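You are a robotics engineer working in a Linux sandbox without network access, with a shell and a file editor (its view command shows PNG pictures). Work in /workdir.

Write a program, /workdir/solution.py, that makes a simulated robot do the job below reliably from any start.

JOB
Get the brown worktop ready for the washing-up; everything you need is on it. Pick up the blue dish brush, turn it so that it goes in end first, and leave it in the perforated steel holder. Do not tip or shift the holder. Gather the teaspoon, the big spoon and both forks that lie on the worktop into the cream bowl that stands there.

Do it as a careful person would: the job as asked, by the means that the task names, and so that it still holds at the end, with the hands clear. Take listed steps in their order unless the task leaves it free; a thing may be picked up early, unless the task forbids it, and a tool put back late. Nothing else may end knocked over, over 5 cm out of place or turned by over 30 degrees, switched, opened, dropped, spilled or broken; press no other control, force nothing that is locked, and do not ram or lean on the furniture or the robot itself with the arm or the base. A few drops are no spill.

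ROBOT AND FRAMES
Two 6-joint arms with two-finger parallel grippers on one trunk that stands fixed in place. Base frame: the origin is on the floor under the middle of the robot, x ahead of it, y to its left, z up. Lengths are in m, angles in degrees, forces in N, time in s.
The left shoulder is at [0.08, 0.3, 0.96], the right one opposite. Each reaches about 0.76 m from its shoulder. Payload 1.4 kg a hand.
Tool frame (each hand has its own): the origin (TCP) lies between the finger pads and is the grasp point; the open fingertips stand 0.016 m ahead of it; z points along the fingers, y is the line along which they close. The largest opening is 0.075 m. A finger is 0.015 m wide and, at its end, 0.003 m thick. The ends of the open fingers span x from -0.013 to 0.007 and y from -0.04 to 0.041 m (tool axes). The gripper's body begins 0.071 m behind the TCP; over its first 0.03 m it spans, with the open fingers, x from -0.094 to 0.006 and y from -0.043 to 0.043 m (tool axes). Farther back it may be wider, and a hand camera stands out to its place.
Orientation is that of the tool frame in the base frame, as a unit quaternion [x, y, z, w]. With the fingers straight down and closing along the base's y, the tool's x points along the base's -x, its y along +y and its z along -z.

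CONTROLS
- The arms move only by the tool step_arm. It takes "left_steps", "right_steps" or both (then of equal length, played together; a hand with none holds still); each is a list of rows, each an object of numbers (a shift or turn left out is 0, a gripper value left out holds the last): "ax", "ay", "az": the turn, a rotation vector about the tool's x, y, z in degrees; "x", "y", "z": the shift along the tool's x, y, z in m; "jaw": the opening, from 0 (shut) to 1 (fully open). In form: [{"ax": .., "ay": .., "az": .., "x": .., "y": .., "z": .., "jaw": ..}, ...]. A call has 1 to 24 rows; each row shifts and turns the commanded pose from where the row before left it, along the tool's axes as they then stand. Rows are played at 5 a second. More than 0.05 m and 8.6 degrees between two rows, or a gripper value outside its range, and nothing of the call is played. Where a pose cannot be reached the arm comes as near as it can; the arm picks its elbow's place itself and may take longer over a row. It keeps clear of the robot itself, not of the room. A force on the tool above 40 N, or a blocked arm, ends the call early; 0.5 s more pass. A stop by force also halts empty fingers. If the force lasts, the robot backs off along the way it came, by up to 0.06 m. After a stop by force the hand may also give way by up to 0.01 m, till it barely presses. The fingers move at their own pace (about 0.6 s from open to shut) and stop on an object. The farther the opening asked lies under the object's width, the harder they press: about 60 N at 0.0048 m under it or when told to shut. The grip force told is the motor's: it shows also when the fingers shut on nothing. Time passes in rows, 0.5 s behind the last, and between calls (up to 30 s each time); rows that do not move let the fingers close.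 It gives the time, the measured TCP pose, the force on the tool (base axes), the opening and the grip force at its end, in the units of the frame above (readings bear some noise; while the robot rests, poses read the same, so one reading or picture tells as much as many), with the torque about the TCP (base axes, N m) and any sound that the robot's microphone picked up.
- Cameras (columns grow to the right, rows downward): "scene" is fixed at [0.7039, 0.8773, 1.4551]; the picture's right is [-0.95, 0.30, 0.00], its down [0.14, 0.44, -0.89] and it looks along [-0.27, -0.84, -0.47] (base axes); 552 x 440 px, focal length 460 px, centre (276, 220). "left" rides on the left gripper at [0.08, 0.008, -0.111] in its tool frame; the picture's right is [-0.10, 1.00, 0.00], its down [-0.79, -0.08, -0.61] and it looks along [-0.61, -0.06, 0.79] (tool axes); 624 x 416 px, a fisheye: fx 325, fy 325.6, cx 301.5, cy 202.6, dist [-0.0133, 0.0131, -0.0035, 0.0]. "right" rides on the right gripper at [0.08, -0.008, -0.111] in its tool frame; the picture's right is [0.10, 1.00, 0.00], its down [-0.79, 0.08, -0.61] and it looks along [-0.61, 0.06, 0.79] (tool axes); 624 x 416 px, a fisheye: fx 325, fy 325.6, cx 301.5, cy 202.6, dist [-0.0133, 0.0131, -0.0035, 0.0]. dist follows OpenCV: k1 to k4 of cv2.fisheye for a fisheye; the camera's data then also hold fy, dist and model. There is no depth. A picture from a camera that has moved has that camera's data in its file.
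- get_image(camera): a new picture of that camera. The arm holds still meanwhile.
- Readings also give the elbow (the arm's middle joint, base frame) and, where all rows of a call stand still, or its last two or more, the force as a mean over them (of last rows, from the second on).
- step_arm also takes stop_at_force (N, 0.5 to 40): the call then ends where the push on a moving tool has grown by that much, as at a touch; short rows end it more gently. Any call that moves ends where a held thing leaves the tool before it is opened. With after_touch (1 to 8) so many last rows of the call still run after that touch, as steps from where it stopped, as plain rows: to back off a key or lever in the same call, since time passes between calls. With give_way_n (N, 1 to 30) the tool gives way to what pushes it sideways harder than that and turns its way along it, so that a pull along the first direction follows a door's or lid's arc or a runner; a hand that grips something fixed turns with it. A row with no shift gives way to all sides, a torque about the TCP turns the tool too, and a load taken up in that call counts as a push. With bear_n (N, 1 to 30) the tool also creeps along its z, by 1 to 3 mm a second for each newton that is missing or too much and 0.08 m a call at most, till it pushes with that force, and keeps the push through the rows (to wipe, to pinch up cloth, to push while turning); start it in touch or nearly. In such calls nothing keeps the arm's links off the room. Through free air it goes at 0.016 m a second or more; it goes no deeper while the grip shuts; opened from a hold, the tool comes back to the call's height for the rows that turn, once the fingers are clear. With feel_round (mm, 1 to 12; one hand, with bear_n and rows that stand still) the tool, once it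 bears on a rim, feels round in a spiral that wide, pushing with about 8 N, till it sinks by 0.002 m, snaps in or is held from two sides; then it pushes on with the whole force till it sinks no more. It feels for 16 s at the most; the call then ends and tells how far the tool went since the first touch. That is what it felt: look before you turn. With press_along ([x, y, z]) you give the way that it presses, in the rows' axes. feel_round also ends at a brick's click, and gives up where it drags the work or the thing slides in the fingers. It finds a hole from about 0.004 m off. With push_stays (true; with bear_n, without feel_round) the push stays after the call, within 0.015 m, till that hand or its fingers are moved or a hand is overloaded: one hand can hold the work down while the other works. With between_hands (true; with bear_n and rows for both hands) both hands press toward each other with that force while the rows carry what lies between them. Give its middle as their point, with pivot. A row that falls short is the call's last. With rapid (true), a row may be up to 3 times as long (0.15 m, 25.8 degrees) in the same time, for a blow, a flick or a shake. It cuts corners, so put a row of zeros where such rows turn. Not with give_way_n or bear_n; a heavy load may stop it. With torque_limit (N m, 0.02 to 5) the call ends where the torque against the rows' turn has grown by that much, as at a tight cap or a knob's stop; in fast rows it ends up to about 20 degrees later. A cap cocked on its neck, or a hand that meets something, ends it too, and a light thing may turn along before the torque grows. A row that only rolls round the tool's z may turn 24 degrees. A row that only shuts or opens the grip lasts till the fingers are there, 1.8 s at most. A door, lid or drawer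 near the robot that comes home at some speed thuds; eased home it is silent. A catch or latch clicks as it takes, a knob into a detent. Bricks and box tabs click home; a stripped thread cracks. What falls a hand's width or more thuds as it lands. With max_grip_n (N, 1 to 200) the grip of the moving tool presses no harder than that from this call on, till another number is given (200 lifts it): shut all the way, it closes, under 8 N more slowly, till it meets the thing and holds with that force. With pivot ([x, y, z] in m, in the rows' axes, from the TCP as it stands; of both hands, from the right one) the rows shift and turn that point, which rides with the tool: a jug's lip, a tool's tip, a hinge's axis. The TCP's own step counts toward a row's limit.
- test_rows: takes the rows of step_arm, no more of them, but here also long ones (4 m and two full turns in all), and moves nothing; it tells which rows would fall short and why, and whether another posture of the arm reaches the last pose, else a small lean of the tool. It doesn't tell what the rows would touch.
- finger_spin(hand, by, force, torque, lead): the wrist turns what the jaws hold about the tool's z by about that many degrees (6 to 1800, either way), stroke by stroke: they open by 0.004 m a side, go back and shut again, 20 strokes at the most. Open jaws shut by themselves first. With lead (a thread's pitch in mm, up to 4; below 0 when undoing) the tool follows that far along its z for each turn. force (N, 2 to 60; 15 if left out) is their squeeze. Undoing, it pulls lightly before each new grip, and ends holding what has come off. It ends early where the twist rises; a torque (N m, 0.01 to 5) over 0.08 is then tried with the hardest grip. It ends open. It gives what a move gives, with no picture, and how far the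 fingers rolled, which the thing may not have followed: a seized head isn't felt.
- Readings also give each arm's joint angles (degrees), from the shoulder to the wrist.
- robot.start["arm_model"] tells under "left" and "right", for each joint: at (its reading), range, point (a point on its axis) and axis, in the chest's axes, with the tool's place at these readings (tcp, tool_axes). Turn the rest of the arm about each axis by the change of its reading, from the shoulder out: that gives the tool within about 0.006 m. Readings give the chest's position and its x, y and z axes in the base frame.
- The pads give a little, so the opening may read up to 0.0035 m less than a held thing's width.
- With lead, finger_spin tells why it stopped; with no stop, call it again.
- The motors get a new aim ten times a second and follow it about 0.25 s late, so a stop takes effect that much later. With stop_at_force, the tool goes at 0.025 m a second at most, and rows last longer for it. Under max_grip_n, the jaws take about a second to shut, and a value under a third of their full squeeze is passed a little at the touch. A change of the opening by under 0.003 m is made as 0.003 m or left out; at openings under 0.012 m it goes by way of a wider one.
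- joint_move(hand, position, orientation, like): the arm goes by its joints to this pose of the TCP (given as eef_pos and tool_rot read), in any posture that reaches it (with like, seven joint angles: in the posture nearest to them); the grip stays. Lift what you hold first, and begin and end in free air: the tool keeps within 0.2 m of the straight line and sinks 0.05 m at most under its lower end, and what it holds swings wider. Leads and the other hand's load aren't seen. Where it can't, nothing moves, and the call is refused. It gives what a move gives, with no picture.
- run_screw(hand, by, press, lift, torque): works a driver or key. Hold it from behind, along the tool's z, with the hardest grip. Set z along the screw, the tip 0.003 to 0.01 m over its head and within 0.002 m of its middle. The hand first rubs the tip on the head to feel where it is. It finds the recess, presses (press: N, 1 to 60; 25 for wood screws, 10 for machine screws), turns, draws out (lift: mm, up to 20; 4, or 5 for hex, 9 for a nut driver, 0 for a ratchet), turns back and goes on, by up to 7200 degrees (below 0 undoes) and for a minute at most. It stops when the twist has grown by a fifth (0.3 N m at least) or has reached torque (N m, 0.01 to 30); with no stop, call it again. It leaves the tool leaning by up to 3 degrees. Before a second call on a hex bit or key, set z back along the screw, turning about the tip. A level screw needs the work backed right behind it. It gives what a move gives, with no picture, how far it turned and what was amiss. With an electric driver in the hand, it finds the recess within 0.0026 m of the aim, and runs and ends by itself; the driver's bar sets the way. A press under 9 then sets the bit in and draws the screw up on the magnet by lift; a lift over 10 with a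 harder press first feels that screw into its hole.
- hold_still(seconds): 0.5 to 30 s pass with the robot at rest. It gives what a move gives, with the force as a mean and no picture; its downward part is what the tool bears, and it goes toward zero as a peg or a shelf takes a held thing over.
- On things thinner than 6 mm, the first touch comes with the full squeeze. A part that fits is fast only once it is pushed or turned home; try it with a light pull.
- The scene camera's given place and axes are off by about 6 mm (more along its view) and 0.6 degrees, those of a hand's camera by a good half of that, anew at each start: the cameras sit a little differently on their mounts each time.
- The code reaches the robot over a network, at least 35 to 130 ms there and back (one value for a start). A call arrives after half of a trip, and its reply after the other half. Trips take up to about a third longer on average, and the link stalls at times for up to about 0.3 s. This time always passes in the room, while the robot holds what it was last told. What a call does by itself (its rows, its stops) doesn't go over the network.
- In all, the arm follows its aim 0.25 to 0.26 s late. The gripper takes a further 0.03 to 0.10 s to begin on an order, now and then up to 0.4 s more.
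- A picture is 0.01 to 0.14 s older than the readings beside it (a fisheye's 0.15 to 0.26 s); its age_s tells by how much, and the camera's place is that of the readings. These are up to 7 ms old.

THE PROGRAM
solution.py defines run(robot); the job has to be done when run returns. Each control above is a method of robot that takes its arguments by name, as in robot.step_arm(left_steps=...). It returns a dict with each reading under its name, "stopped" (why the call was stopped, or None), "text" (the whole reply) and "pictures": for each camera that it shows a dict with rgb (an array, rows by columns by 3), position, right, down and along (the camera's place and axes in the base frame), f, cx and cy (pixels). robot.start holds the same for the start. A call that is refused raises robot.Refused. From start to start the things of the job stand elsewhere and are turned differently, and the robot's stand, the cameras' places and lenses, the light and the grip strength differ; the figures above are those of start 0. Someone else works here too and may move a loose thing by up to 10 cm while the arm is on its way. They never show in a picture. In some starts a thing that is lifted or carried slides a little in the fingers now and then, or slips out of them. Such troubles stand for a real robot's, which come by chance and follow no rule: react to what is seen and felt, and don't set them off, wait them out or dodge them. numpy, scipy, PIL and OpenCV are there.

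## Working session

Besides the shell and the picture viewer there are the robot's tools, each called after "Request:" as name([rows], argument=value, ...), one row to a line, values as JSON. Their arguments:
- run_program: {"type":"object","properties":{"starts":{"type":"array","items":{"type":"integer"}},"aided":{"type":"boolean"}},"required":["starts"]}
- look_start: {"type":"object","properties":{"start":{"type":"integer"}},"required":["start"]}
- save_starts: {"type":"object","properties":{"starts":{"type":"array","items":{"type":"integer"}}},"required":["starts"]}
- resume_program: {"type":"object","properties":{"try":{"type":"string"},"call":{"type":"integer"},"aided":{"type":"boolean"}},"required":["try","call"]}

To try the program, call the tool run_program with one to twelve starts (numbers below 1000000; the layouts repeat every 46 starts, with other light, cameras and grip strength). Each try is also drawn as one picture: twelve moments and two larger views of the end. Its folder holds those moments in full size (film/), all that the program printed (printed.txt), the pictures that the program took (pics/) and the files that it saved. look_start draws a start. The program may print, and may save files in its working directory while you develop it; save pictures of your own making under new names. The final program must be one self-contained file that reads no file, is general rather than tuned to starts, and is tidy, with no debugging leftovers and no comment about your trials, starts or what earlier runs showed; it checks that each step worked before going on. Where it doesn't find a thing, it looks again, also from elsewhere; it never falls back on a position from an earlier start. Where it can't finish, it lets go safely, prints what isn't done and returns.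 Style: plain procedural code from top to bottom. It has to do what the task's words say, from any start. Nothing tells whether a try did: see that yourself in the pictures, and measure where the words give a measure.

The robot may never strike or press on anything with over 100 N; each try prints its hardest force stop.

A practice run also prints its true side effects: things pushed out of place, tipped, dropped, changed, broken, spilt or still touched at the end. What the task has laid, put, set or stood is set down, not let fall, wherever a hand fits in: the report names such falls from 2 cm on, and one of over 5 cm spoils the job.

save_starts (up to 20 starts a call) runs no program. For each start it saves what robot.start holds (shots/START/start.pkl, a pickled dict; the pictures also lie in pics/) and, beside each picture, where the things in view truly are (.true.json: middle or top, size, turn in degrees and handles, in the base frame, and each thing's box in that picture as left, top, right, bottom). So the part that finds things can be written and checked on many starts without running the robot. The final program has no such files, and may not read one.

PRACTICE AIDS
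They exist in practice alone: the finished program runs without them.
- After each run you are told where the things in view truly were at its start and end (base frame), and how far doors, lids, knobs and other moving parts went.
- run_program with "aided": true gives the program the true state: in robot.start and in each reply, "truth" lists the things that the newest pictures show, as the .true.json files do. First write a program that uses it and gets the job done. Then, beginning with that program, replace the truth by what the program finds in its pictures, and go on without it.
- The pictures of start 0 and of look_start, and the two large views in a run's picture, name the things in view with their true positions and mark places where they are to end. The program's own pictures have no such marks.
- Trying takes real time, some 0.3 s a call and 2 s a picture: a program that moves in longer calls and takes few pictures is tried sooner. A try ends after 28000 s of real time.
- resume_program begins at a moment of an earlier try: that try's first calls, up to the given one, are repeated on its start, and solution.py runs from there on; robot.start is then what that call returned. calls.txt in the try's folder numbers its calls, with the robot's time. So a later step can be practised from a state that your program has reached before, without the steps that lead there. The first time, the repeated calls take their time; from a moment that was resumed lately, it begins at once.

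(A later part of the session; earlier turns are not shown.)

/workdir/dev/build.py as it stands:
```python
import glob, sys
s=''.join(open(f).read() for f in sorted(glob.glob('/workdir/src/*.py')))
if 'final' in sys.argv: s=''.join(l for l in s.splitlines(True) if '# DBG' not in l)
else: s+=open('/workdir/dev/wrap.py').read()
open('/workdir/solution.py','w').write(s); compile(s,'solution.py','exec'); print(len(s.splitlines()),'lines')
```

```bash
cd /workdir; python3 dev/build.py >/dev/null; python3 dev/mock.py 27 move:bowl:-0.14:-0.03:0.075 > /tmp/m27.out 2>&1; grep -v "plan\|at grasp\|gap\|lowered" /tmp/mock27/log.txt | tail -45 | cut -c1-130
```

```text
   [175] big spoon loose 0.53/0.92 at [584. -18. 854.] yaw 109 tilt 0 err [48. 48. -3.] true 135/0
   [178] big spoon      0.91/0.50 at [537. -67. 854.] yaw 136 tilt 0 err [ 0. -1. -3.] true 135/0
   [182] big spoon      0.88/0.42 at [537. -67. 854.] yaw 136 tilt 0 err [ 1. -1. -3.] true 135/0
   [185] big spoon      0.86/0.36 at [538. -68. 854.] yaw 136 tilt 0 err [ 1. -2. -3.] true 135/0
   [193] bowl           0.77/0.56 at [444. -34.] err [-1. -1.]
   place [-1.02  0.18  0.13 -0.01  0.02  0.06] 0.0 0.001
   [197] let go         0.00/0.00 at [432. -13. 907.] yaw -58 tilt 24 err [ 1.  6. -9.] true -59/24
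   [206] big spoon loose 0.53/0.75 at [584. -21. 857.] yaw 108 tilt 0 err [153.  -2. -49.] true -59/24
[206] Setback: the big spoon hasn't come to rest in the bowl.
   [209] big spoon      0.52/1.00 at [584. -17. 857.] yaw 109 tilt 0 err [153.   1. -49.] true -59/24
   [209] holder?        0.05/0.08 at [ 637. -255.] err [-30.  -8.]
   [214] big spoon      0.68/0.69 at [583. -20. 857.] yaw 108 tilt 0 err [152.  -1. -49.] true -59/24
   [217] big spoon      0.64/0.75 at [583. -20. 857.] yaw 109 tilt 0 err [152.  -1. -49.] true -59/24
   [225] bowl           0.89/0.58 at [447. -33.] err [2. 0.]
   place [-0.66  0.18  0.05 -0.02  0.01  0.06] 0.0 0.003
   [229] let go         0.00/0.00 at [429. -18. 907.] yaw -38 tilt 24 err [-2.  1.  2.] true -59/24
   [238] big spoon loose 0.17/0.22 at [453.  55. 857.] yaw -40 tilt 0 err [ 22.  73. -48.] true -59/24
   [238] big spoon in   0.78/0.61 at [431. -17. 903.] yaw -59 tilt 15 err [-0.  2. -2.] true -59/24
   [242] first fork     0.99/1.00 at [501. 130. 859.] yaw -0 tilt 0 err [ 1. -0. -0.] true 0/0
   [246] first fork     0.93/0.61 at [500. 129. 859.] yaw -1 tilt 0 err [ 0. -1. -0.] true 0/0
   [249] first fork     0.92/0.56 at [501. 129. 859.] yaw -1 tilt 0 err [ 1. -1. -0.] true 0/0
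   [256] bowl           0.92/0.69 at [443. -34.] err [-2. -1.]
   place [ 0.56  0.17 -0.21 -0.02 -0.01  0.07] 0.0 0.004
   [260] let go         0.00/0.00 at [425. -46. 916.] yaw 32 tilt 15 err [ 1. -1. -3.] true 33/15
   [269] fork loose     0.05/0.83 at [ 419. -151.  859.] yaw 134 tilt 0 err [  -6. -106.  -45.] true 33/15
   [269] first fork in  0.80/0.87 at [425. -44. 902.] yaw 33 tilt 13 err [ 1.  1. -2.] true 33/15
   [274] second fork    0.99/1.00 at [505. 334. 859.] yaw 106 tilt 0 err [-0. -0. -0.] true 106/0
   [278] second fork    0.93/0.58 at [506. 335. 859.] yaw 106 tilt 0 err [ 1.  1. -0.] true 106/0
   [281] second fork    0.92/0.56 at [506. 335. 859.] yaw 106 tilt 0 err [ 1.  1. -0.] true 106/0
   [288] bowl           0.92/0.72 at [442. -35.] err [-3. -2.]
   place [ 0.57  0.17 -0.22 -0.02 -0.01  0.07] 0.0 0.007
   [292] let go         0.00/0.00 at [423. -45. 916.] yaw 33 tilt 16 err [ 1. -1. -3.] true 33/16
   [301] fork loose     0.08/0.27 at [528.  -8. 859.] yaw -60 tilt 0 err [104.  37. -45.] true 33/15
   [301] second fork in 0.39/0.25 at [426. -40. 919.] yaw 43 tilt 6 err [ 4.  3. 13.] true 33/16
   [307] teaspoon loose 0.14/0.08 at [373.  20. 855.] yaw -102 tilt 0 err [-59.  46. -45.] true -38/24
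   [307] big spoon loose 0.25/0.22 at [356.  -8. 857.] yaw 71 tilt 0 err [-75.  11. -49.] true -59/24
   [307] fork loose     0.17/0.10 at [367.  -7. 860.] yaw -103 tilt 0 err [-55.  37. -46.] true 33/16
   [307] fork loose     0.16/0.35 at [412.  56. 859.] yaw -180 tilt 0 err [-10. 100. -47.] true 33/16
[308] The brush is in the holder.
[308] The teaspoon is in the bowl.
[308] The big spoon is in the bowl.
[308] The first fork is in the bowl.
[308] The second fork is in the bowl.
[308] calls 308 real 88 s cpu 97
[308] {'brush': 30, 'teaspoon': 14, 'big spoon': 20, 'fork': 23, 'fork2': 25}
```

```bash
cd /workdir; cat src/a_arm.py src/b_cam.py
```

```text
"""Stand the dish brush in the steel holder, then gather the cutlery into the bowl.

The arms read their own pose some degrees off, so the program first looks round with both hand
cameras and works out those errors from the pictures. It then finds the things by fitting their
outlines to the pictures, and looks again before every grasp and every release.
"""
from itertools import combinations, product
from types import SimpleNamespace

import cv2
import numpy as np
from scipy.spatial.transform import Rotation


class Setback(Exception):
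    """A step didn't work out."""


# ---------------------------------------------------------------- the arms

SHOULDER_Y = {"left": 0.3, "right": -0.3}
UPPER_ARM, FOREARM, FOREARM_RISE = 0.264, np.hypot(0.245, 0.06), np.arctan2(0.06, 0.245)
WRIST_LINK = 0.074
WRIST_TO_TCP = np.array([0.044, 0.0, 0.1663])
# The elbow is kept well short of straight, where the arm is hard to steer.
JOINT_LOW = np.radians([-100, -88, 32, -88, -88, -118])
JOINT_HIGH = np.radians([100, 118, 175, 88, 88, 118])
HOME = np.radians([0, 26.6, 93.2, 60, 0, 0])
FINGERS_DOWN = np.diag([-1.0, 1.0, -1.0])
FULL_GAP = 0.075
UP = np.array([0.0, 0.0, 1.0])

# An arm's errors: joint offsets (6), sag of four joints, shift of the arm (3),
# turn (3) and shift (3) of the camera on its mount.
ERROR_USUAL = np.r_[np.zeros(6), np.radians([0.7, 0.5, 0.55, -1.0]), np.zeros(9)]
ERROR_SPREAD = np.r_[0.005, 0.015, 0.015, 0.04, 0.04, 0.06, [0.006] * 4, [0.005] * 3, [0.006] * 3, [0.003] * 3]


def turn(axis, angle):
    """Rotation matrices about the x, y or z axis."""
    i = "xyz".index(axis)
    j, k = (i + 1) % 3, (i + 2) % 3
    R = np.zeros(np.shape(angle) + (3, 3))
    R[..., i, i] = 1
    R[..., j, j] = R[..., k, k] = np.cos(angle)
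    R[..., k, j] = np.sin(angle)
    R[..., j, k] = -np.sin(angle)
    return R


def rotation(vector):
    vector = np.asarray(vector, float)
    return Rotation.from_rotvec(vector.reshape(-1, 3)).as_matrix().reshape(vector.shape + (3,))


def apply(R, v):
    return (R @ np.asarray(v)[..., None])[..., 0]


def unit(v):
    return v / (np.linalg.norm(v, axis=-1, keepdims=True) + 1e-12)


def forward(hand, q):
    """Tool pose for the joint angles q."""
    fore = q[..., 1] + q[..., 2] - np.pi / 2 - FOREARM_RISE
    pitch = q[..., 1] + q[..., 2] + q[..., 3] - np.pi
    out = 0.02 + UPPER_ARM * np.sin(q[..., 1]) + FOREARM * np.cos(fore) - WRIST_LINK * np.sin(pitch)
    rise = UPPER_ARM * np.cos(q[..., 1]) - FOREARM * np.sin(fore) - WRIST_LINK * np.cos(pitch)
    wrist = np.stack([0.06 + out * np.cos(q[..., 0]), SHOULDER_Y[hand] + out * np.sin(q[..., 0]), 0.96 + rise], -1)
    R = turn("z", q[..., 0]) @ turn("y", pitch) @ turn("x", q[..., 4]) @ FINGERS_DOWN @ turn("z", q[..., 5])
    return wrist + R @ WRIST_TO_TCP, R


def inverse(hand, p, R):
    """Joint angles for a tool pose. Out of reach, the elbow angle falls below its limit."""
    wrist = p - R @ WRIST_TO_TCP - [0.06, SHOULDER_Y[hand], 0.96]
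    swing = np.arctan2(wrist[..., 1], wrist[..., 0])
    M = turn("z", -swing) @ R
    pitch = np.arctan2(-M[..., 0, 2], -M[..., 2, 2])
    out = np.hypot(wrist[..., 0], wrist[..., 1]) - 0.02 + WRIST_LINK * np.sin(pitch)
    rise = wrist[..., 2] + WRIST_LINK * np.cos(pitch)
    cosine = (out ** 2 + rise ** 2 - UPPER_ARM ** 2 - FOREARM ** 2) / (2 * UPPER_ARM * FOREARM)
    bend = np.arccos(np.clip(cosine, -1, 1))
    shoulder = np.arctan2(out, rise) - np.arctan2(FOREARM * np.sin(bend), UPPER_ARM + FOREARM * np.cos(bend))
    elbow = bend + FOREARM_RISE - 3 * np.maximum(cosine - 1, 0)
    return np.stack([swing, shoulder, elbow, pitch + np.pi - shoulder - elbow,
                     np.arcsin(np.clip(M[..., 1, 2], -1, 1)), np.arctan2(M[..., 1, 0], M[..., 1, 1])], -1)


def within_limits(q):
    """The nearest joint angles within the limits; an arm that is too stretched is drawn in."""
    short = np.maximum(JOINT_LOW[2] - q[..., 2:3], 0)
    bend = np.minimum(short, JOINT_LOW[2] - FOREARM_RISE)
    return np.clip(q + short * [0, 0, 1, -1, 0, 0] + bend * [0, -0.5, 0, 0.5, 0, 0], JOINT_LOW, JOINT_HIGH)


def joint_error(q, error):
    """By how much the joints truly stand off their readings q."""
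    fore = q[..., 1] + q[..., 2] - np.pi / 2 - FOREARM_RISE
    pitch = q[..., 1] + q[..., 2] + q[..., 3] - np.pi
    wrist = -np.sin(pitch) * (0.5 + 0.5 * np.cos(q[..., 4]))
    elbow = 0.4 * wrist + 0.7 * np.cos(fore)
    load = np.stack([0 * fore, 0.5 * elbow + 0.7 * np.sin(q[..., 1]), elbow, wrist,
                     np.cos(pitch) * np.sin(q[..., 4]), 0 * fore], -1)
    return error[:6] + load * np.r_[0, error[6:10], 0]


def arm_shift(hand, error):
    return error[10:13] + forward(hand, HOME)[0] - forward(hand, HOME + error[:6])[0]


def true_pose(hand, q, error):
    """Where the tool truly is when the joints read q."""
    p, R = forward(hand, q + joint_error(q, error))
    return p + arm_shift(hand, error), R


def joints_for(hand, p, R, error):
    """What the joints have to read for the tool to be truly at this pose."""
    q = inverse(hand, p - arm_shift(hand, error), R)
    return q - joint_error(q - error[:6], error)


# ---------------------------------------------------------------- pictures and the arms' errors

TABLE_Z = 0.848


def pixels(view, local):
    """Where points given in the camera's axes show in its fisheye picture."""
    off_axis = np.hypot(local[..., 0], local[..., 1]) + 1e-9
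    angle = np.arctan2(off_axis, local[..., 2])
    scale = angle * np.polyval(np.float32(view.lens), angle * angle) / off_axis
    return local[..., :2] * scale[..., None] * np.float32(view.focus) + np.float32(view.centre)


def sight_lines(view, uv):
    """The directions, in the camera's axes, in which these pixels look."""
    flat = (uv - view.centre) / view.focus
    angle = bent = np.linalg.norm(flat, axis=1)
    for _ in range(5):
        angle = bent / np.polyval(view.lens, angle * angle)
    return np.c_[unit(flat) * np.sin(angle)[:, None], np.cos(angle)]


def project(view, points):
    return pixels(view, np.float32((points - view.place) @ view.axes))


def cues_at(view, points):
    """A view's cues at a table of points in the room; NaN where they don't show."""
    cues = cv2.remap(view.cues, project(view, points), None, cv2.INTER_LINEAR, borderValue=(np.nan,) * 4)
    if view.rim:
        share = (view.rim.p[2] - points[..., 2:]) / (view.place[2] - points[..., 2:])
        crossing = points + share * (view.place - points)
        cues[(share[..., 0] > 0) & (np.linalg.norm(crossing - view.rim.p, axis=-1) > view.rim.radius)] = np.nan
    return cues


def make_view(hand, picture, reading, errors):
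    p = np.array(reading[hand + "_eef_pos"])
    R = Rotation.from_quat(reading[hand + "_tool_rot"]).as_matrix()
    view = SimpleNamespace(
        hand=hand, q=inverse(hand, p, R), rgb=picture["rgb"], rim=None,
        mount_axes=R.T @ np.transpose([picture["right"], picture["down"], picture["along"]]),
        mount_place=R.T @ (picture["position"] - p), lens=np.r_[picture["dist"][::-1], 1],
        focus=np.array([picture["f"], picture["fy"]]), centre=np.array([picture["cx"], picture["cy"]]))
    view.open = outside_gripper(view, reading[hand + "_finger_gap"])
    view.cues = colour_cues(view)
    (view.axes,), (view.place,) = camera_poses([view], errors)
    return view


def outside_gripper(view, gap):
    """The pixels that show the room, not the camera's own gripper or the lens's dark corners."""
    finger = np.array([[8, -2, 19], [8, 6, 19], [7, 27, -45], [7, 24, -70], [7, -3, -70], [-94, -3, -50]]) / 1000
    finger[:, 1] += gap / 2
    body = np.array([[8, -50, -62], [8, 0, -64], [8, 50, -62], [20, 40, -110], [20, -40, -110]]) / 1000
    mask = np.zeros(view.rgb.shape[:2], np.uint8)
    cv2.circle(mask, np.int32(view.centre), int(1.04 * view.focus[0]), 1, -1)
    for part in finger, finger * [1, -1, 1], body:
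        cv2.fillConvexPoly(mask, cv2.convexHull(np.int32(pixels(view, (part - view.mount_place) @ view.mount_axes))), 0)
    return mask > 0


def colour_cues(view):
    """Three layers in which the things stand out: what isn't the worktop's brown, what is blue, and what is light."""
    red, green, blue = cv2.split(cv2.GaussianBlur(np.float32(view.rgb), (0, 0), 0.7))
    brown = view.open & (red > 1.2 * green + 2) & (red > 1.1 * blue) & (blue > 0.7 * green)
    usual = np.median(green[brown] / red[brown]) if brown.sum() > 500 else 0.65
    cues = np.dstack([np.clip((green - usual * red) / (red + 20), -0.05, 0.35) / 0.12,
                      np.clip((blue - np.maximum(green, red)) / (blue + 20), -0.05, 0.3) / 0.15,
                      np.log(green + 10) / 0.4])
    return np.float32(np.where(view.open[..., None], cues, np.nan))


def camera_poses(views, errors):
    axes, places = np.zeros((len(views), 3, 3)), np.zeros((len(views), 3))
    for hand, error in errors.items():
        own = [i for i, view in enumerate(views) if view.hand == hand]
        if own:
            p, R = true_pose(hand, np.array([views[i].q for i in own]), error)
            axes[own] = R @ rotation(error[13:16]) @ [views[i].mount_axes for i in own]
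            places[own] = p + apply(R, np.array([views[i].mount_place for i in own]) + error[16:19])
    return axes, places


def skew(a, b, base):
    """The angle by which the sight lines a and b of two cameras, base apart, miss each other."""
    across_a, across_b = np.cross(unit(base), a), np.cross(unit(base), b)
    return (across_a * b).sum(-1) / np.sqrt((across_a ** 2).sum(-1) + (across_b ** 2).sum(-1) + 1e-6)


def marked_spots(view):
    """The sight lines to a view's distinct spots, and what each of them looks like."""
    grey = cv2.cvtColor(np.uint8(255 * (view.rgb / 255) ** 0.6), cv2.COLOR_RGB2GRAY)
    spots, looks = cv2.SIFT_create(1500, contrastThreshold=0.015).detectAndCompute(grey, np.uint8(view.open))
    looks = looks if len(spots) else np.zeros((0, 128), np.float32)
    return sight_lines(view, np.reshape([spot.pt for spot in spots], (-1, 2))), np.sqrt(looks / (looks.sum(1, keepdims=True) + 1e-9))


def shared_spots(views):
    """The spots that two views have in common, each as the views' numbers and their sight lines."""
    shared = []
    for (i, (lines_i, looks_i)), (j, (lines_j, looks_j)) in combinations(enumerate(map(marked_spots, views)), 2):
        base = views[j].place - views[i].place
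        if min(len(lines_i), len(lines_j)) < 10 or np.linalg.norm(base) < 0.03:
            continue
        alike = looks_i @ looks_j.T
        best = alike.argmax(1)
        second, first = np.partition(alike, -2, axis=1)[:, -2:].T
        sure = (1 - first < 0.64 * (1 - second)) & (alike.argmax(0)[best] == np.arange(len(best)))
        a, b = lines_i[sure], lines_j[best[sure]]
        fits = np.abs(skew(a @ views[i].axes.T, b @ views[j].axes.T, base)) < 0.15
        if fits.sum() >= 10:
            shared += [(i, j, *pair) for pair in zip(a[fits], b[fits])][:60]
    return shared


def calibrate(views):
    """Find the arms' errors that make the sight lines to the shared spots meet, and meet at the
    worktop's height for those on the worktop. The views are put into their true places."""
    shared = shared_spots(views)
    if len(shared) < 100:
        raise Setback("the pictures show too little to go by")
    first, second, spot_a, spot_b = map(np.array, zip(*shared))
    usual, spread = np.tile(ERROR_USUAL, 2), np.tile(ERROR_SPREAD, 2)

    def misses(x):
        axes, places = camera_poses(views, dict(zip(SHOULDER_Y, x.reshape(2, -1))))
        a, b = apply(axes[first], spot_a), apply(axes[second], spot_b)
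        base, normal = places[second] - places[first], np.cross(a, b)
        spots = places[first] + a * ((np.cross(base, b) * normal).sum(1) / (normal ** 2).sum(1))[:, None]
        return skew(a, b, base), spots, np.linalg.norm(normal, axis=1)

    x = usual
    for tolerance in 0.05, 0.03, 0.02, 0.01, 0.01, 0.005, 0.005, 0.003, 0.003, 0.002, 0.002, 0.002:
        miss, spots, parallax = misses(x)
        on_top = ((np.abs(miss) < 0.003) & (parallax > 0.2) & (tolerance < 0.004)
                  & (np.abs(spots - [0.56, 0.1, TABLE_Z]) < [0.22, 0.6, 0.02]).all(1))

        def residuals(x):
            miss, spots, _ = misses(x)
            return np.r_[miss, (spots[on_top, 2] - TABLE_Z) * 0.5] / tolerance

        r = residuals(x)
        J = np.transpose([(residuals(x + d) - r) / 1e-4 for d in np.diag(spread) * 1e-4])
        weighted = J.T / (1 + r ** 2) ** 2
        x = x - spread * np.linalg.solve(weighted @ J + np.eye(len(x)), weighted @ r + (x - usual) / spread)
    errors = dict(zip(SHOULDER_Y, x.reshape(2, -1)))
    for view, axes, place in zip(views, *camera_poses(views, errors)):
        view.axes, view.place = axes, place
    return errors
```

```bash
cd /workdir; cat src/d_plan.py
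```

```text
# ---------------------------------------------------------------- keeping clear

# The hand as balls (x, y, z, radius) in the tool frame; a finger's y counts from its pad.
FINGER_BALLS = np.array([[4, 1, 13, 3], [-6, 1, 13, 3], [-3, -2, 2, 9], [-6, 0, -12, 13], [-8, 5, -32, 16],
                         [-32, 3, -35, 13], [-12, 8, -58, 20], [-55, 4, -52, 16], [-80, 8, -60, 16]]) / 1000
BODY_BALLS = np.array([[-20, 25, -85, 28], [-20, -25, -85, 28], [-68, 25, -85, 28], [-68, -25, -85, 28],
                       [-44, 0, -120, 35], [-44, 0, -166, 36], [20, 0, -120, 12], [55, 0, -120, 12],
                       [88, 0, -118, 22]]) / 1000
FINGERTIP = 0.016
SEATS_X, SEATS_Z = 0.78, 0.9


def hand_balls(hand, p, R, gap):
    """The fingers, gripper, camera, wrist and forearm as balls. The first four are the fingertips."""
    finger = FINGER_BALLS + [0, gap / 2, 0, 0]
    balls = np.vstack([np.stack([finger, finger * [1, -1, 1, 1]], 1).reshape(-1, 4), BODY_BALLS])
    q = inverse(hand, p, R)
    swing = turn("z", q[..., 0])
    link = swing @ turn("y", q[..., 1] + q[..., 2] + q[..., 3] - np.pi)
    wrist = p - R @ WRIST_TO_TCP
    joint = wrist + WRIST_LINK * link[..., 2]
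    back = (swing @ turn("y", q[..., 1] + q[..., 2] - np.pi / 2))[..., 0]
    arm = np.stack([wrist + 0.07 * link[..., 0], joint, joint - 0.08 * back, joint - 0.16 * back], -2)
    centres = np.concatenate([p[..., None, :] + balls[:, :3] @ np.swapaxes(R, -1, -2), arm], -2)
    return centres, np.r_[balls[:, 3], [0.042] * 4]


def other_hand(hand):
    return "left" if hand == "right" else "right"


def room(job, hand, centres, radii, but=(), into=None):
    """How far each ball is from the things, the seats, the trunk and the other arm. into names the vessel it may enter."""
    back = max([SEATS_X] + [thing.p[0] + HOLDER_RADIUS for thing in job.things.values() if thing.name == "holder"])
    other = tool_pose(job, other_hand(hand))
    distances = [np.maximum(back - centres[..., 0], SEATS_Z - centres[..., 2]),
                 np.maximum(centres[..., 0] - 0.15, np.abs(centres[..., 1]) - 0.2),
                 np.linalg.norm(centres - other[0], axis=-1) - 0.06]
    for centre, radius in zip(*[part[-9:] for part in hand_balls(other_hand(hand), *other, 0)]):
        if np.linalg.norm(centres.mean(-2) - centre, axis=-1).min() < 0.35:
            distances.append(np.linalg.norm(centres - centre, axis=-1) - radius - 0.02)
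    distances += [distance_to(thing, centres, key == into) for key, thing in job.things.items() if key not in but]
    return np.min(distances, 0) - radii


def height(centres, radii):
    """How far each ball is above the worktop."""
    return centres[..., 2] - radii - TABLE_Z


def joint_room(q):
    """By how many degrees each joint stays within its limits."""
    return np.degrees(np.minimum(q - JOINT_LOW, JOINT_HIGH - q))


def lack(value, wanted):
    """The squared share by which the least of the values falls short of what is wanted."""
    return np.maximum(1 - np.min(value, -1) / wanted, 0) ** 2


def carried(p, R, grip):
    """The pose of the held thing for a pose of the tool."""
    return p + apply(R, grip.p), R @ grip.R


def carrying(p, R, grip):
    """The pose of the tool for a pose of the held thing."""
    tool = R @ np.swapaxes(grip.R, -1, -2)
    return p - apply(tool, grip.p), tool


def grip_of(thing, p, R):
    """A thing's pose in the frame of the tool."""
    back = np.swapaxes(R, -1, -2)
    return SimpleNamespace(name=thing.name, p=apply(back, thing.p - p), R=back @ thing.R)


def plan_path(job, hand, goal, but=()):
    """A short way through joint space to the goal that keeps the hand clear, and what it holds clear and low."""
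    start, grip, error = joints(job, hand), job.grips.get(hand), job.errors[hand]
    t = np.linspace(0, 1, 25)[:, None]
    bends = np.c_[4 * t * (1 - t), 10 * t * (1 - t) * (1 - 2 * t)]

    def paths(rows):
        return start + t * (goal - start) + bends @ rows.reshape(-1, 2, 6)

    def clearance(q):
        p, R = true_pose(hand, q, error)
        parts = [hand_balls(hand, p, R, job.now[hand + "_finger_gap"])]
        parts += [thing_balls(grip.name, *carried(p, R, grip))] if grip else []
        return np.min([np.minimum(room(job, hand, *part, but), height(*part) + 0.005).min(-1) for part in parts], 0), p

    ends = clearance(np.array([start, goal]))[0]
    wanted = np.minimum(np.minimum(ends[0] + 0.15 * t[:, 0], ends[1] + 0.15 * (1 - t[:, 0])), 0.03)
    limits = np.minimum(joint_room(np.array([start, goal])).min(0), 3)

    def score(rows):
        q = paths(rows)
        clear, p = clearance(q)
        length = np.linalg.norm(np.diff(p, axis=1), axis=2).sum(1) + 0.1 * np.linalg.norm(np.diff(q, axis=1), axis=2).sum(1)
        too_high = p[..., 2].max(1) - p[:, [0, -1], 2].max(1) if grip else 0
        return -length - 3 * too_high - 30 * np.maximum(wanted - clear, 0).max(1) - 0.1 * np.maximum(limits - joint_room(q), 0).max((1, 2))

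    best = np.zeros(12)
    for spread in 0.06, 0.2, 0.4:
        if (clearance(paths(best))[0] > wanted - 0.004).all():
            break
        best = optimise(score, best, [spread] * 6 + [spread / 3] * 6, 10, 100)[0]
    if (clearance(paths(best))[0] < np.minimum(wanted - 0.006, 0.012)).any():
        raise Setback("there is no clear way for the %s hand" % hand)
    return paths(best)[0]


# ---------------------------------------------------------------- choosing grasps, places and viewpoints

OPENING = {"brush": 0.046, "fork": 0.028, "big spoon": 0.028, "teaspoon": 0.026}
# Where along a thing it may be taken: from, best at, and up to.
GRASP_ZONE = {"brush": (0.045, 0.058, 0.07), "fork": (-0.085, -0.01, 0.009), "big spoon": (-0.082, -0.006, 0.018),
              "teaspoon": (-0.06, -0.004, 0.011)}
VESSEL = {"brush": "holder", "fork": "bowl", "big spoon": "bowl", "teaspoon": "bowl"}
HOVER = 0.07
CAMERA_PLACE = np.array([0.08, 0.0, -0.111])
TABLE_MIDDLE = np.array([0.54, 0.0, TABLE_Z])


def grasp_pose(thing, flip, rows):
    """Tool poses, and how far the fingertips reach past the thing, for rows of: place along the thing,
    forward lean and sideways lean."""
    along, forward_lean, side_lean = rows.T[:3]
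    lengthwise = turn("z", heading_of(thing.R)) @ turn("y", -np.arcsin(thing.R[2, 0])) @ turn("z", flip)
    R = lengthwise @ turn("x", side_lean) @ turn("y", -forward_lean) @ FINGERS_DOWN
    target = thing.p + spine(thing.name, along) @ thing.R.T
    tips = np.array([[x, y * (OPENING[thing.name] / 2 + 0.002), FINGERTIP] for x in (-0.008, 0.007) for y in (-1, 1)])
    lowest = target[:, 2] + (R[:, 2] @ tips.T).min(1)
    back = np.maximum(TABLE_Z + 0.001 - lowest, 0) / np.maximum(-R[:, 2, 2], 0.3)
    return target - back[:, None] * R[..., 2], R, FINGERTIP - back


def grasp_cost(job, hand, key, flip, rows):
    """What speaks against these grasps: the limits they break, and lesser drawbacks. Also gives the grips."""
    thing = job.things[key]
    p, R, bite = grasp_pose(thing, flip, rows)
    low, best, high = GRASP_ZONE[thing.name]
    broken = lack(np.c_[rows[:, 0] - low, high - rows[:, 0]] + 0.004, 0.004) + lack(bite[:, None] + 0.007, 0.004)
    for back in 0, HOVER / 2, HOVER:
        at = p - back * R[..., 2]
        centres, radii = hand_balls(hand, at, R, OPENING[thing.name])
        broken = broken + lack(joint_room(joints_for(hand, at, R, job.errors[hand])), 4)
        broken = broken + lack(room(job, hand, centres, radii, [key]), 0.008) + lack(height(centres, radii)[:, 18:], 0.015)
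        broken = broken + lack(distance_to(thing, centres[:, 18:]) - radii[18:], 0.008)
    sight = p[:, None] + np.linspace(0.1, 0.9, 5)[:, None] * (at + R @ CAMERA_PLACE - p)[:, None]
    drawbacks = ((rows[:, 1:3] - [0.15, 0]) ** 2 / np.radians([90, 35]) ** 2).sum(1)
    drawbacks += 2 * lack(bite[:, None], 0.012) + 0.1 * ((rows[:, 0] - best) / (high - best)) ** 2
    return broken, drawbacks + 0.3 * lack(room(job, hand, sight, 0, [key]), 0.01), grip_of(thing, p, R)


def way_in(job, grip, into, rows):
    """A held thing's poses on its way down to where it is let go. For the holder, rows are: spin, then lean
    and place of the handle's end above the rim, then the same at the bottom; else: heading, dip, roll and place."""
    if into == "holder":
        ends = [np.c_[rows[:, i:i + 4], np.full(len(rows), z)] for i, z in ((1, HOLDER_HEIGHT + 0.03), (5, 0.005))]
        return [upright_brush(job.things[into], rows[:, 0], at[:, :2], at[:, 2:]) for at in np.linspace(*ends, 6)]
    p = rows[:, 3:6] + (job.things[into].p if into == "bowl" else TABLE_MIDDLE)
    roll = rows[:, 2] + np.arctan2(-grip.R[..., 2, 1], -grip.R[..., 2, 2])
    return [(p + 0.042 * ahead * UP, turn("z", rows[:, 0]) @ turn("y", (1 - ahead) * rows[:, 1]) @ turn("x", roll)) for ahead in (1, 0.5, 0)]


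def place_guess(into, heading):
    """Where the search for a way in begins, and how widely it looks."""
    way = np.array([np.cos(heading), np.sin(heading)])
    if into == "holder":
        return [heading, *0.2 * way, 0, 0, *0.3 * way, *-0.02 * way], [0.6, 0.2, 0.2, 0.01, 0.01, 0.2, 0.2, 0.015, 0.015]
    if into == "bowl":
        return [heading, 0.2, 0, *-0.02 * way, 0.06], [0.6, 0.1, 0.15, 0.012, 0.012, 0.008]
    return [heading, 0, 0, 0, 0, 0.03], [0.6, 0.1, 0.2, 0.05, 0.25, 0.01]


def place_cost(job, hand, grip, into, rows, but=()):
    """What speaks against these ways of putting the held thing into the holder, into the bowl or onto the worktop."""
    hand_margin, load_margin = {"holder": (0.012, 0.019), "bowl": (0.005, 0.005), "worktop": (0.015, 0.02)}[into]
    broken = drawbacks = 0
    for p, R in way_in(job, grip, into, rows):
        tool_p, tool_R = carrying(p, R, grip)
        balls, (centres, radii) = hand_balls(hand, tool_p, tool_R, OPENING[grip.name]), thing_balls(grip.name, p, R)
        q = joints_for(hand, tool_p, tool_R, job.errors[hand])
        broken = broken + lack(joint_room(q), 4) + lack(room(job, hand, *balls, but, into), hand_margin)
        drawbacks = drawbacks + (0.6 if into == "holder" else 0.07) * lack(joint_room(q), 15)
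        if into == "holder":
            centres[..., 2] = np.maximum(centres[..., 2], TABLE_Z + 0.04)
        broken = broken + 2 * lack(room(job, hand, centres, radii, but, into), load_margin)
    drawn_back = joints_for(hand, tool_p - 0.04 * tool_R[..., 2], tool_R, job.errors[hand])
    drawbacks += 0.03 * (q[:, 4:] ** 2).sum(1) + np.minimum(lack(joint_room(drawn_back), 4), 1)
    if into == "holder":
        lean = np.hypot(*rows[:, 5:7].T)
        broken = broken + lack(np.c_[HOLDER_RADIUS - np.hypot(*rows[:, 7:9].T), 0.1 * (0.7 - lean)], 0.015)
        drawbacks += 2 * (1 - lean / 0.45) ** 2 + 0.5 * ((rows[:, 1:3] - rows[:, 5:7]) ** 2).sum(1)
        drawbacks += (rows[:, 3:5] ** 2).sum(1) / 0.05 ** 2
        # Let go, the brush should tip away over the fingertips, not onto a finger that would drag it along.
        drawbacks += 3 * (1 - (unit(rows[:, 5:7]) * unit(tool_R[:, :2, 2])).sum(1))
        head = thing_balls("brush", *leaning_brush(job.things[into], np.arctan2(rows[:, 6], rows[:, 5])))[0][:, -1]
        for thing in job.things.values():
            if thing.name not in ("holder", "brush"):
                drawbacks += 1.5 * lack(np.linalg.norm(head - thing.p - [-0.02, 0, 0.2], axis=1)[:, None], 0.16)
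        drawbacks += np.maximum(head[:, 0] - SEATS_X, 0) / 0.06
    elif into == "bowl":
        along, across = apply(turn("z", -rows[:, 0]), rows[:, 3:6]).T[:2]
        drawbacks += (rows[:, 5] - 0.04) / 0.015 + ((along + 0.016) / 0.015) ** 2 + (across / 0.03) ** 2
        drawbacks += ((rows[:, 1] - 0.2) / 0.15) ** 2 + (rows[:, 2] / 0.7) ** 2
    else:
        broken = broken + lack(height(centres, radii), 0.003) + lack(height(*balls) + 0.003, 0.003)
        drawbacks += rows[:, 5] / 0.01 + ((rows[:, 3:5] / [0.04, 0.4]) ** 2).sum(1)
    return broken, drawbacks


def plan_grasp(job, key, place_weight=1, earlier=None):
    """The hand and grasp that best take a thing from the worktop and bring it into its vessel; if an
    earlier plan is given, that one adjusted."""
    name = job.things[key].name

    def costs(hand, flip, rows):
        broken, drawbacks, grip = grasp_cost(job, hand, key, flip, rows)
        more_broken, more_drawbacks = place_cost(job, hand, grip, VESSEL[name], rows[:, 3:], [key])
        return broken, more_broken, drawbacks + place_weight * more_drawbacks

    def refined(hand, flip, middle, spread, rounds):
        rows, score = optimise(lambda rows: -np.dot([6, 6 * place_weight, 1], costs(hand, flip, rows)), middle, spread, rounds)
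        grasp_lack, place_lack, _ = np.ravel(costs(hand, flip, rows[None]))
        return SimpleNamespace(hand=hand, flip=flip, rows=rows, score=score, grasp_lack=grasp_lack, place_lack=place_lack,
                               place_weight=place_weight)

    spread = np.r_[0.01, 0.25, 0.15, place_guess(VESSEL[name], 0)[1]]
    if earlier:
        return refined(earlier.hand, earlier.flip, earlier.rows, 0.15 * spread, 8)
    hands = [hand for hand, y in SHOULDER_Y.items() if abs(job.things[key].p[1] - y) < 0.55]
    (low, best, _), plans = GRASP_ZONE[name], []
    for along in best, low + 0.01, best, (low + best) / 2:
        rough = [refined(hand, flip, np.r_[along, 0.4, 0, place_guess(VESSEL[name], heading)[0]], spread, 5)
                 for hand in hands for flip in (0, np.pi) for heading in np.radians([0, 90, 180, 270])]
        rough = sorted(rough, key=lambda plan: -plan.score)[:4] + plans[:1]
        plans = sorted([refined(plan.hand, plan.flip, plan.rows, 0.4 * spread, 25) for plan in rough], key=lambda plan: -plan.score)
        if plans[0].grasp_lack + place_weight * plans[0].place_lack < 0.05:
            break
    return plans[0]


def plan_place(job, hand, into, earlier=None, stay=False):
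    """The best way to put down what the hand holds: near the earlier one if that still works, and if
    stay is set, beginning near the arm's present posture."""
    grip = job.grips[hand]

    def score(rows):
        top = joints_for(hand, *carrying(*way_in(job, grip, into, rows)[0], grip), job.errors[hand])
        change = np.minimum(((top - joints(job, hand)) ** 2).sum(1), 0.5)
        return -np.dot([6, 1], place_cost(job, hand, grip, into, rows)) - 8 * stay * change

    def refined(middle, spread):
        rows, rating = optimise(score, middle, spread, 20)
        return SimpleNamespace(into=into, rows=rows, score=rating, lack=place_cost(job, hand, grip, into, rows[None])[0][0])

    plans = [] if earlier is None else [refined(earlier, 0.25 * np.array(place_guess(into, 0)[1]))]
    if not plans or plans[0].lack > 0.3:
        plans += [refined(*place_guess(into, heading)) for heading in np.radians(np.arange(0, 360, 45))]
    return max(plans, key=lambda plan: plan.score + 0.5 * (plan is plans[0]))


def plan_view(job, hand, points, but=(), apart=(), elevation=90):
    """Joint angles from which this hand's camera sees the points well: from about this many degrees
    above them, and from another side than the places in apart."""
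    camera = job.cameras[hand]
    free = np.uint8(np.pad(outside_gripper(camera, 0), 1))
    free = np.minimum(cv2.distanceTransform(free, cv2.DIST_L2, 3), 30) / 30
    middle, start = points.mean(0), joints(job, hand)

    def score(q):
        p, R = true_pose(hand, q, job.errors[hand])
        place = p + R @ camera.mount_place
        local = (points - place[:, None]) @ R @ camera.mount_axes
        shown = cv2.remap(free, np.float32(pixels(camera, local)), None, cv2.INTER_LINEAR).mean(1)
        sight, balls = unit(middle - place), hand_balls(hand, p, R, 0)
        line = middle + np.linspace(0.25, 0.9, 8)[:, None] * (place - middle)[:, None]
        cost = 6 * (1 - shown) + (1 - unit(local.mean(1))[:, 2]) + 0.05 * ((q - start) ** 2).sum(1)
        cost += 2 * np.log(np.linalg.norm(middle - place, axis=1) / 0.27) ** 2 + 3 * lack(room(job, hand, line, 0, but), 0.03)
        cost += 10 * (sight[:, 2] + np.sin(np.radians(elevation))) ** 2
        cost += 20 * (lack(joint_room(q), 5) + lack(room(job, hand, *balls), 0.05) + lack(height(*balls), 0.08))
        cost += 20 * lack(np.linalg.norm(balls[0][:, :, None] - points, axis=-1).min(2) - balls[1], 0.08)
        # The arm's errors are known best in postures like those of the first look round.
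        cost += 10 * lack(-R[:, 2, 2:], 0.7) + 3 * np.maximum(q[:, 1] - 0.7, 0) ** 2
        for other in apart:
            cost += 3 * np.maximum(1 - np.linalg.norm((sight - unit(middle - other))[:, :2], axis=1) / 0.4, 0) ** 2
        return -cost

    guesses = [start] + [mirrored(hand, angles) for angles in (SURVEY[0], SURVEY[1], SURVEY[2], SURVEY[6])]
    return max((optimise(score, guess, [0.25, 0.2, 0.3, 0.2, 0.3, 0.4], 12) for guess in guesses), key=lambda found: found[1])[0]
```

```bash
cd /workdir; cat src/e_move.py; cat dev/build.py dev/wrap.py
```

```text
# ---------------------------------------------------------------- moving and looking

# Joint angles of the left arm for the look round and for waiting; the right arm mirrors them.
SURVEY = [[0, 3, 72, 83, 0, 0], [-10, 20, 55, 75, -45, -45], [-25, 30, 40, 70, -30, -100], [0, 20, 60, 75, -5, -90],
          [-25, -10, 105, 75, 10, 20], [0, 20, 65, 60, 20, 105], [-30, 15, 60, 75, 30, 110], [-45, -25, 105, 75, 40, 105]]
WAITING = [20, -12, 88, 80, 0, 0]
# How far a joint's aim has to lead it before friction lets it move.
FRICTION = np.radians([0.25, 0.6, 0.4, 0.35, 0.35, 0.33])


def mirrored(hand, angles):
    return np.radians(angles) * (1 if hand == "left" else np.array([-1, 1, 1, 1, -1, -1]))


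def joints(job, hand):
    R = Rotation.from_quat(job.now[hand + "_tool_rot"]).as_matrix()
    return inverse(hand, np.array(job.now[hand + "_eef_pos"]), R)


def tool_pose(job, hand):
    return true_pose(hand, joints(job, hand), job.errors[hand])


def play(job, hand, rows):
    """Play rows of steps, and check that they went through and that what is held is still there."""
    for first in range(0, len(rows), 24):
        try:
            job.now = job.robot.step_arm(**{hand + "_steps": rows[first:first + 24]})
            trouble = job.now["stopped"] or ("out of reach" if "out of reach" in job.now["text"] else None)
        except job.robot.Refused as refusal:
            trouble = refusal
        if trouble:
            job.aims[hand], job.sags[hand] = joints(job, hand), np.zeros(6)
            check_grips(job)
            raise Setback("a move of the %s hand was cut short (%s)" % (hand, trouble))
    check_grips(job)


def check_grips(job):
    for hand, grip in list(job.grips.items()):
        least, most = (0.008, 0.03) if grip.name == "brush" else (0.0012, 0.016)
        job.last_places[grip.key] = tool_pose(job, hand)[0]
        if not least < job.now[hand + "_finger_gap"] < most:
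            del job.grips[hand]
            raise Setback("the %s isn't in the fingers" % grip.key)


def rows_through(hand, path, step):
    """Rows that lead through the joint angles of path, at most step long each and easing out at the end."""
    p, R = forward(hand, path)
    turned = Rotation.from_matrix(np.swapaxes(R[:-1], 1, 2) @ R[1:]).magnitude()
    effort = np.r_[0, np.cumsum(np.maximum(np.linalg.norm(np.diff(p, axis=0), axis=1) / step, turned / min(8 * step, 0.12)))]
    easing = min(effort[-1] / 2, 0.4)
    marks = np.r_[np.linspace(0, effort[-1] - easing, int(effort[-1] - easing) + 2), effort[-1]]
    p, R = forward(hand, np.transpose([np.interp(marks, effort, angles) for angles in path.T]))
    back = np.swapaxes(R[:-1], 1, 2)
    steps = np.c_[apply(back, np.diff(p, axis=0)), Rotation.from_matrix(back @ R[1:]).as_rotvec(degrees=True)]
    return [dict(zip(("x", "y", "z", "ax", "ay", "az"), row)) for row in steps.tolist()]


def follow(job, hand, path, step):
    """Move through the joint angles of path, with each joint's aim leading it by its sag and its friction."""
    path = np.vstack([joints(job, hand), within_limits(np.array(path))])
    path = np.vstack([np.linspace(a, b, 10, endpoint=False) for a, b in zip(path, path[1:])] + [path[-1]])
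    leads = [np.clip(job.aims[hand] - path[0] - job.sags[hand], -FRICTION, FRICTION)]
    job.sags[hand] = np.clip(job.aims[hand] - path[0] - leads[0], -3 * FRICTION, 3 * FRICTION)
    for change in np.diff(path, axis=0):
        leads.append(np.clip(leads[-1] + 4 * change, -FRICTION, FRICTION))
    aims = np.vstack([job.aims[hand], np.clip(path + leads + job.sags[hand], JOINT_LOW - 0.02, JOINT_HIGH + 0.02)])
    job.aims[hand] = aims[-1]
    play(job, hand, rows_through(hand, aims, step))
    FRIC(job, hand, path, step)  # DBG


def fix_aim(job, hand):
    """Steps count from an aim that the robot doesn't tell, so give it once outright the aim that it is thought to have."""
    p, R = forward(hand, job.aims[hand])
    try:
        job.now = job.robot.joint_move(hand=hand, position=p.tolist(), orientation=Rotation.from_matrix(R).as_quat().tolist(),
                                       like=list(job.now[hand + "_joint angles"]))
    except job.robot.Refused as refusal:
        print("The %s hand keeps its aim: %s" % (hand, refusal))


def short_of(job, hand, goal):
    """How far the tool is from where these joint angles put it."""
    (p, R), (wanted_p, wanted_R) = forward(hand, joints(job, hand)), forward(hand, goal)
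    return np.linalg.norm(p - wanted_p) + 0.05 * Rotation.from_matrix(R.T @ wanted_R).magnitude()


def settle(job, hand, goal):
    """Take out what the soft joints have fallen short by."""
    for _ in range(3):
        if short_of(job, hand, goal) > 0.0025:
            follow(job, hand, [goal], 0.006)
    if short_of(job, hand, goal) > 0.015:
        raise Setback("the %s hand doesn't get where it should" % hand)


def travel(job, hand, goal, but=()):
    follow(job, hand, plan_path(job, hand, goal, but)[1:], 0.02 if hand in job.grips else 0.035)
    if short_of(job, hand, goal) > 0.03:
        settle(job, hand, goal)


def slide(job, hand, p, R, step=0.008):
    """Move the tool in a straight line to a true pose. Gives the joint angles there."""
    start_p, start_R = tool_pose(job, hand)
    t = np.linspace(0, 1, 6)[1:, None]
    turning = rotation(t * Rotation.from_matrix(start_R.T @ R).as_rotvec())
    path = joints_for(hand, start_p + t * (p - start_p), start_R @ turning, job.errors[hand])
    follow(job, hand, path, step)
    return within_limits(path[-1])


def set_gap(job, hand, gap):
    play(job, hand, [{"jaw": float(np.clip(gap / FULL_GAP, 0, 1))}])


def wait_aside(job, hand):
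    if np.abs(joints(job, hand) - mirrored(hand, WAITING)).max() > 0.1:
        travel(job, hand, mirrored(hand, WAITING))


def look(job, hand):
    job.now = job.robot.hold_still(seconds=0.5)
    check_grips(job)
    return make_view(hand, job.robot.get_image(camera=hand)["pictures"][hand], job.now, job.errors)


def look_at(job, hand, points, count, but=(), elevation=90):
    """Views of the points from so many sides, with the fingers shut to keep them out of the picture."""
    views = []
    for _ in range(count):
        travel(job, hand, plan_view(job, hand, points, but, [view.place for view in views], elevation))
        if job.now[hand + "_finger_gap"] > 0.005:
            set_gap(job, hand, 0)
        views.append(look(job, hand))
    return views


def first_look_round(job):
    """Raise both hands well over the things, take pictures from many postures and find the arms' errors."""
    views = list(job.cameras.values())
    for hand in SHOULDER_Y:
        job.aims[hand] = joints(job, hand)
        p, R = tool_pose(job, hand)
        slide(job, hand, p + 0.09 * UP, R, 0.02)
        set_gap(job, hand, 0)
        follow(job, hand, [mirrored(hand, SURVEY[0])], 0.035)
        fix_aim(job, hand)
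    for hand in SHOULDER_Y:
        for angles in SURVEY:
            follow(job, hand, [mirrored(hand, angles)], 0.035)
            views.append(look(job, hand))
        follow(job, hand, [mirrored(hand, SURVEY[0]), mirrored(hand, WAITING)], 0.035)
    job.errors = calibrate(views)
    return views


def look_round(job):
    """New views of the whole worktop, from those postures for which there is room."""
    views = []
    for hand in SHOULDER_Y:
        wait_aside(job, other_hand(hand))
        set_gap(job, hand, 0)
        for goal in (mirrored(hand, angles) for angles in SURVEY):
            if room(job, hand, *hand_balls(hand, *true_pose(hand, goal, job.errors[hand]), 0)).min() > 0.04:
                travel(job, hand, goal)
                views.append(look(job, hand))
    return views


import glob, sys
s=''.join(open(f).read() for f in sorted(glob.glob('/workdir/src/*.py')))
if 'final' in sys.argv: s=''.join(l for l in s.splitlines(True) if '# DBG' not in l)
else: s+=open('/workdir/dev/wrap.py').read()
open('/workdir/solution.py','w').write(s); compile(s,'solution.py','exec'); print(len(s.splitlines()),'lines')


# ================= development wrapper
import pickle, traceback, time, builtins
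np.set_printoptions(precision=2, suppress=True, linewidth=170)
DEV = SimpleNamespace(reports=[], log=[], truth=[], job=None, n=0, out=None, fric=[], aided=False)
LIMIT = 7
TRUE_NAMES = {'dish brush': 'brush', 'cutlery holder': 'holder', 'spoon': 'big spoon'}
def say(*a):
    builtins.print(*a, file=DEV.out, flush=True)
class Abort(BaseException): pass
def print(*a):
    say('[%d]' % DEV.n, *a)
    if str(a[0]).startswith('Setback'):
        DEV.setbacks = getattr(DEV, 'setbacks', 0) + 1
        if DEV.setbacks > LIMIT: builtins.print(*a); raise Abort()
    if not str(a[0]).startswith('The ') or 'NOT' in str(a[0]): builtins.print('[%d]' % DEV.n, *a)
class Spy:
    def __init__(s, r):
        s.r, s.start = r, r.start; s.Refused = r.Refused; DEV.truth = r.start.get('truth') or []; DEV.aided = bool(DEV.truth)
        DEV.log.append(('start', {}, s.pack(r.start)))
    def pack(s, r):
        r = dict(r); r['pictures'] = {c: dict(p, rgb=cv2.imencode('.png', p['rgb'])[1]) for c, p in (r.get('pictures') or {}).items()}; return r
    def __getattr__(s, n):
        def call(**k):
            r = getattr(s.r, n)(**k); DEV.n += 1
            if r.get('truth') and n == 'get_image':
                new = [t for t in r['truth'] if 'centre' in t]; names = {t['name'] for t in new}
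                DEV.truth = new + [t for t in DEV.truth if t['name'] not in names and 'centre' in t]
            if r.get('stopped'): say('   STOP call', DEV.n, r['stopped'])
            heard = [l for l in (r.get('text') or '').split('\n') if 'sound' in l.lower() or 'heard' in l.lower()]
            if heard: say('   SOUND call', DEV.n, heard)
            DEV.log.append((n, k, s.pack(r))); return r
        return call
def _near(t):
    c = [x for x in DEV.truth if TRUE_NAMES.get(x['name'], x['name']) == t.name and 'centre' in x]
    return min(c, key=lambda x: np.linalg.norm(np.array(x['centre']) - t.p)) if c else None
def report(job, key, t):
    DEV.reports.append((DEV.n, key, SimpleNamespace(**vars(t)), {k: SimpleNamespace(**vars(x)) for k, x in job.things.items()}, list(job.done)))
    c = _near(t); s = '   [%d] %-14s %.2f/%.2f' % (DEV.n, key, getattr(t, 'fit', 0), getattr(t, 'seen', 0))
    if SHAPES[t.name].stands:
        s += ' at %s' % (t.p[:2] * 1e3).round() + ('' if c is None else ' err %s' % ((t.p[:2] - c['centre'][:2]) * 1e3).round())
    else:
        s += ' at %s yaw %.0f tilt %.0f' % ((t.p * 1e3).round(), np.degrees(heading_of(t.R)), np.degrees(np.arccos(np.clip(t.R[2, 2], -1, 1))))
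        if c is not None: s += ' err %s true %s/%s' % (((t.p - c['centre']) * 1e3).round(), c.get('yaw'), c.get('tilt'))
    say(s)
def FRIC(job, hand, path, step):
    DEV.fric.append(np.r_[DEV.n, step, np.linalg.norm(forward(hand, path[-1])[0] - forward(hand, path[0])[0]) * 1e3, (forward(hand, joints(job, hand))[0] - forward(hand, path[-1])[0]) * 1e3, np.degrees(joints(job, hand) - path[-1])])
_run = run
def run(robot):
    t = time.time(); DEV.out = open('log.txt', 'w')
    try: _run(Spy(robot))
    except Abort: print('aborted')
    except Exception: print(traceback.format_exc()[-1500:])
    print('calls', DEV.n, 'real %.0f s' % (time.time() - t), 'cpu %.0f' % time.process_time())
    pickle.dump(DEV.log, open('calls.pkl', 'wb'))
    if DEV.job is not None: pickle.dump(dict(reports=DEV.reports, errors=DEV.job.errors, things=DEV.job.things, fric=np.array(DEV.fric)), open('state.pkl', 'wb'))
```

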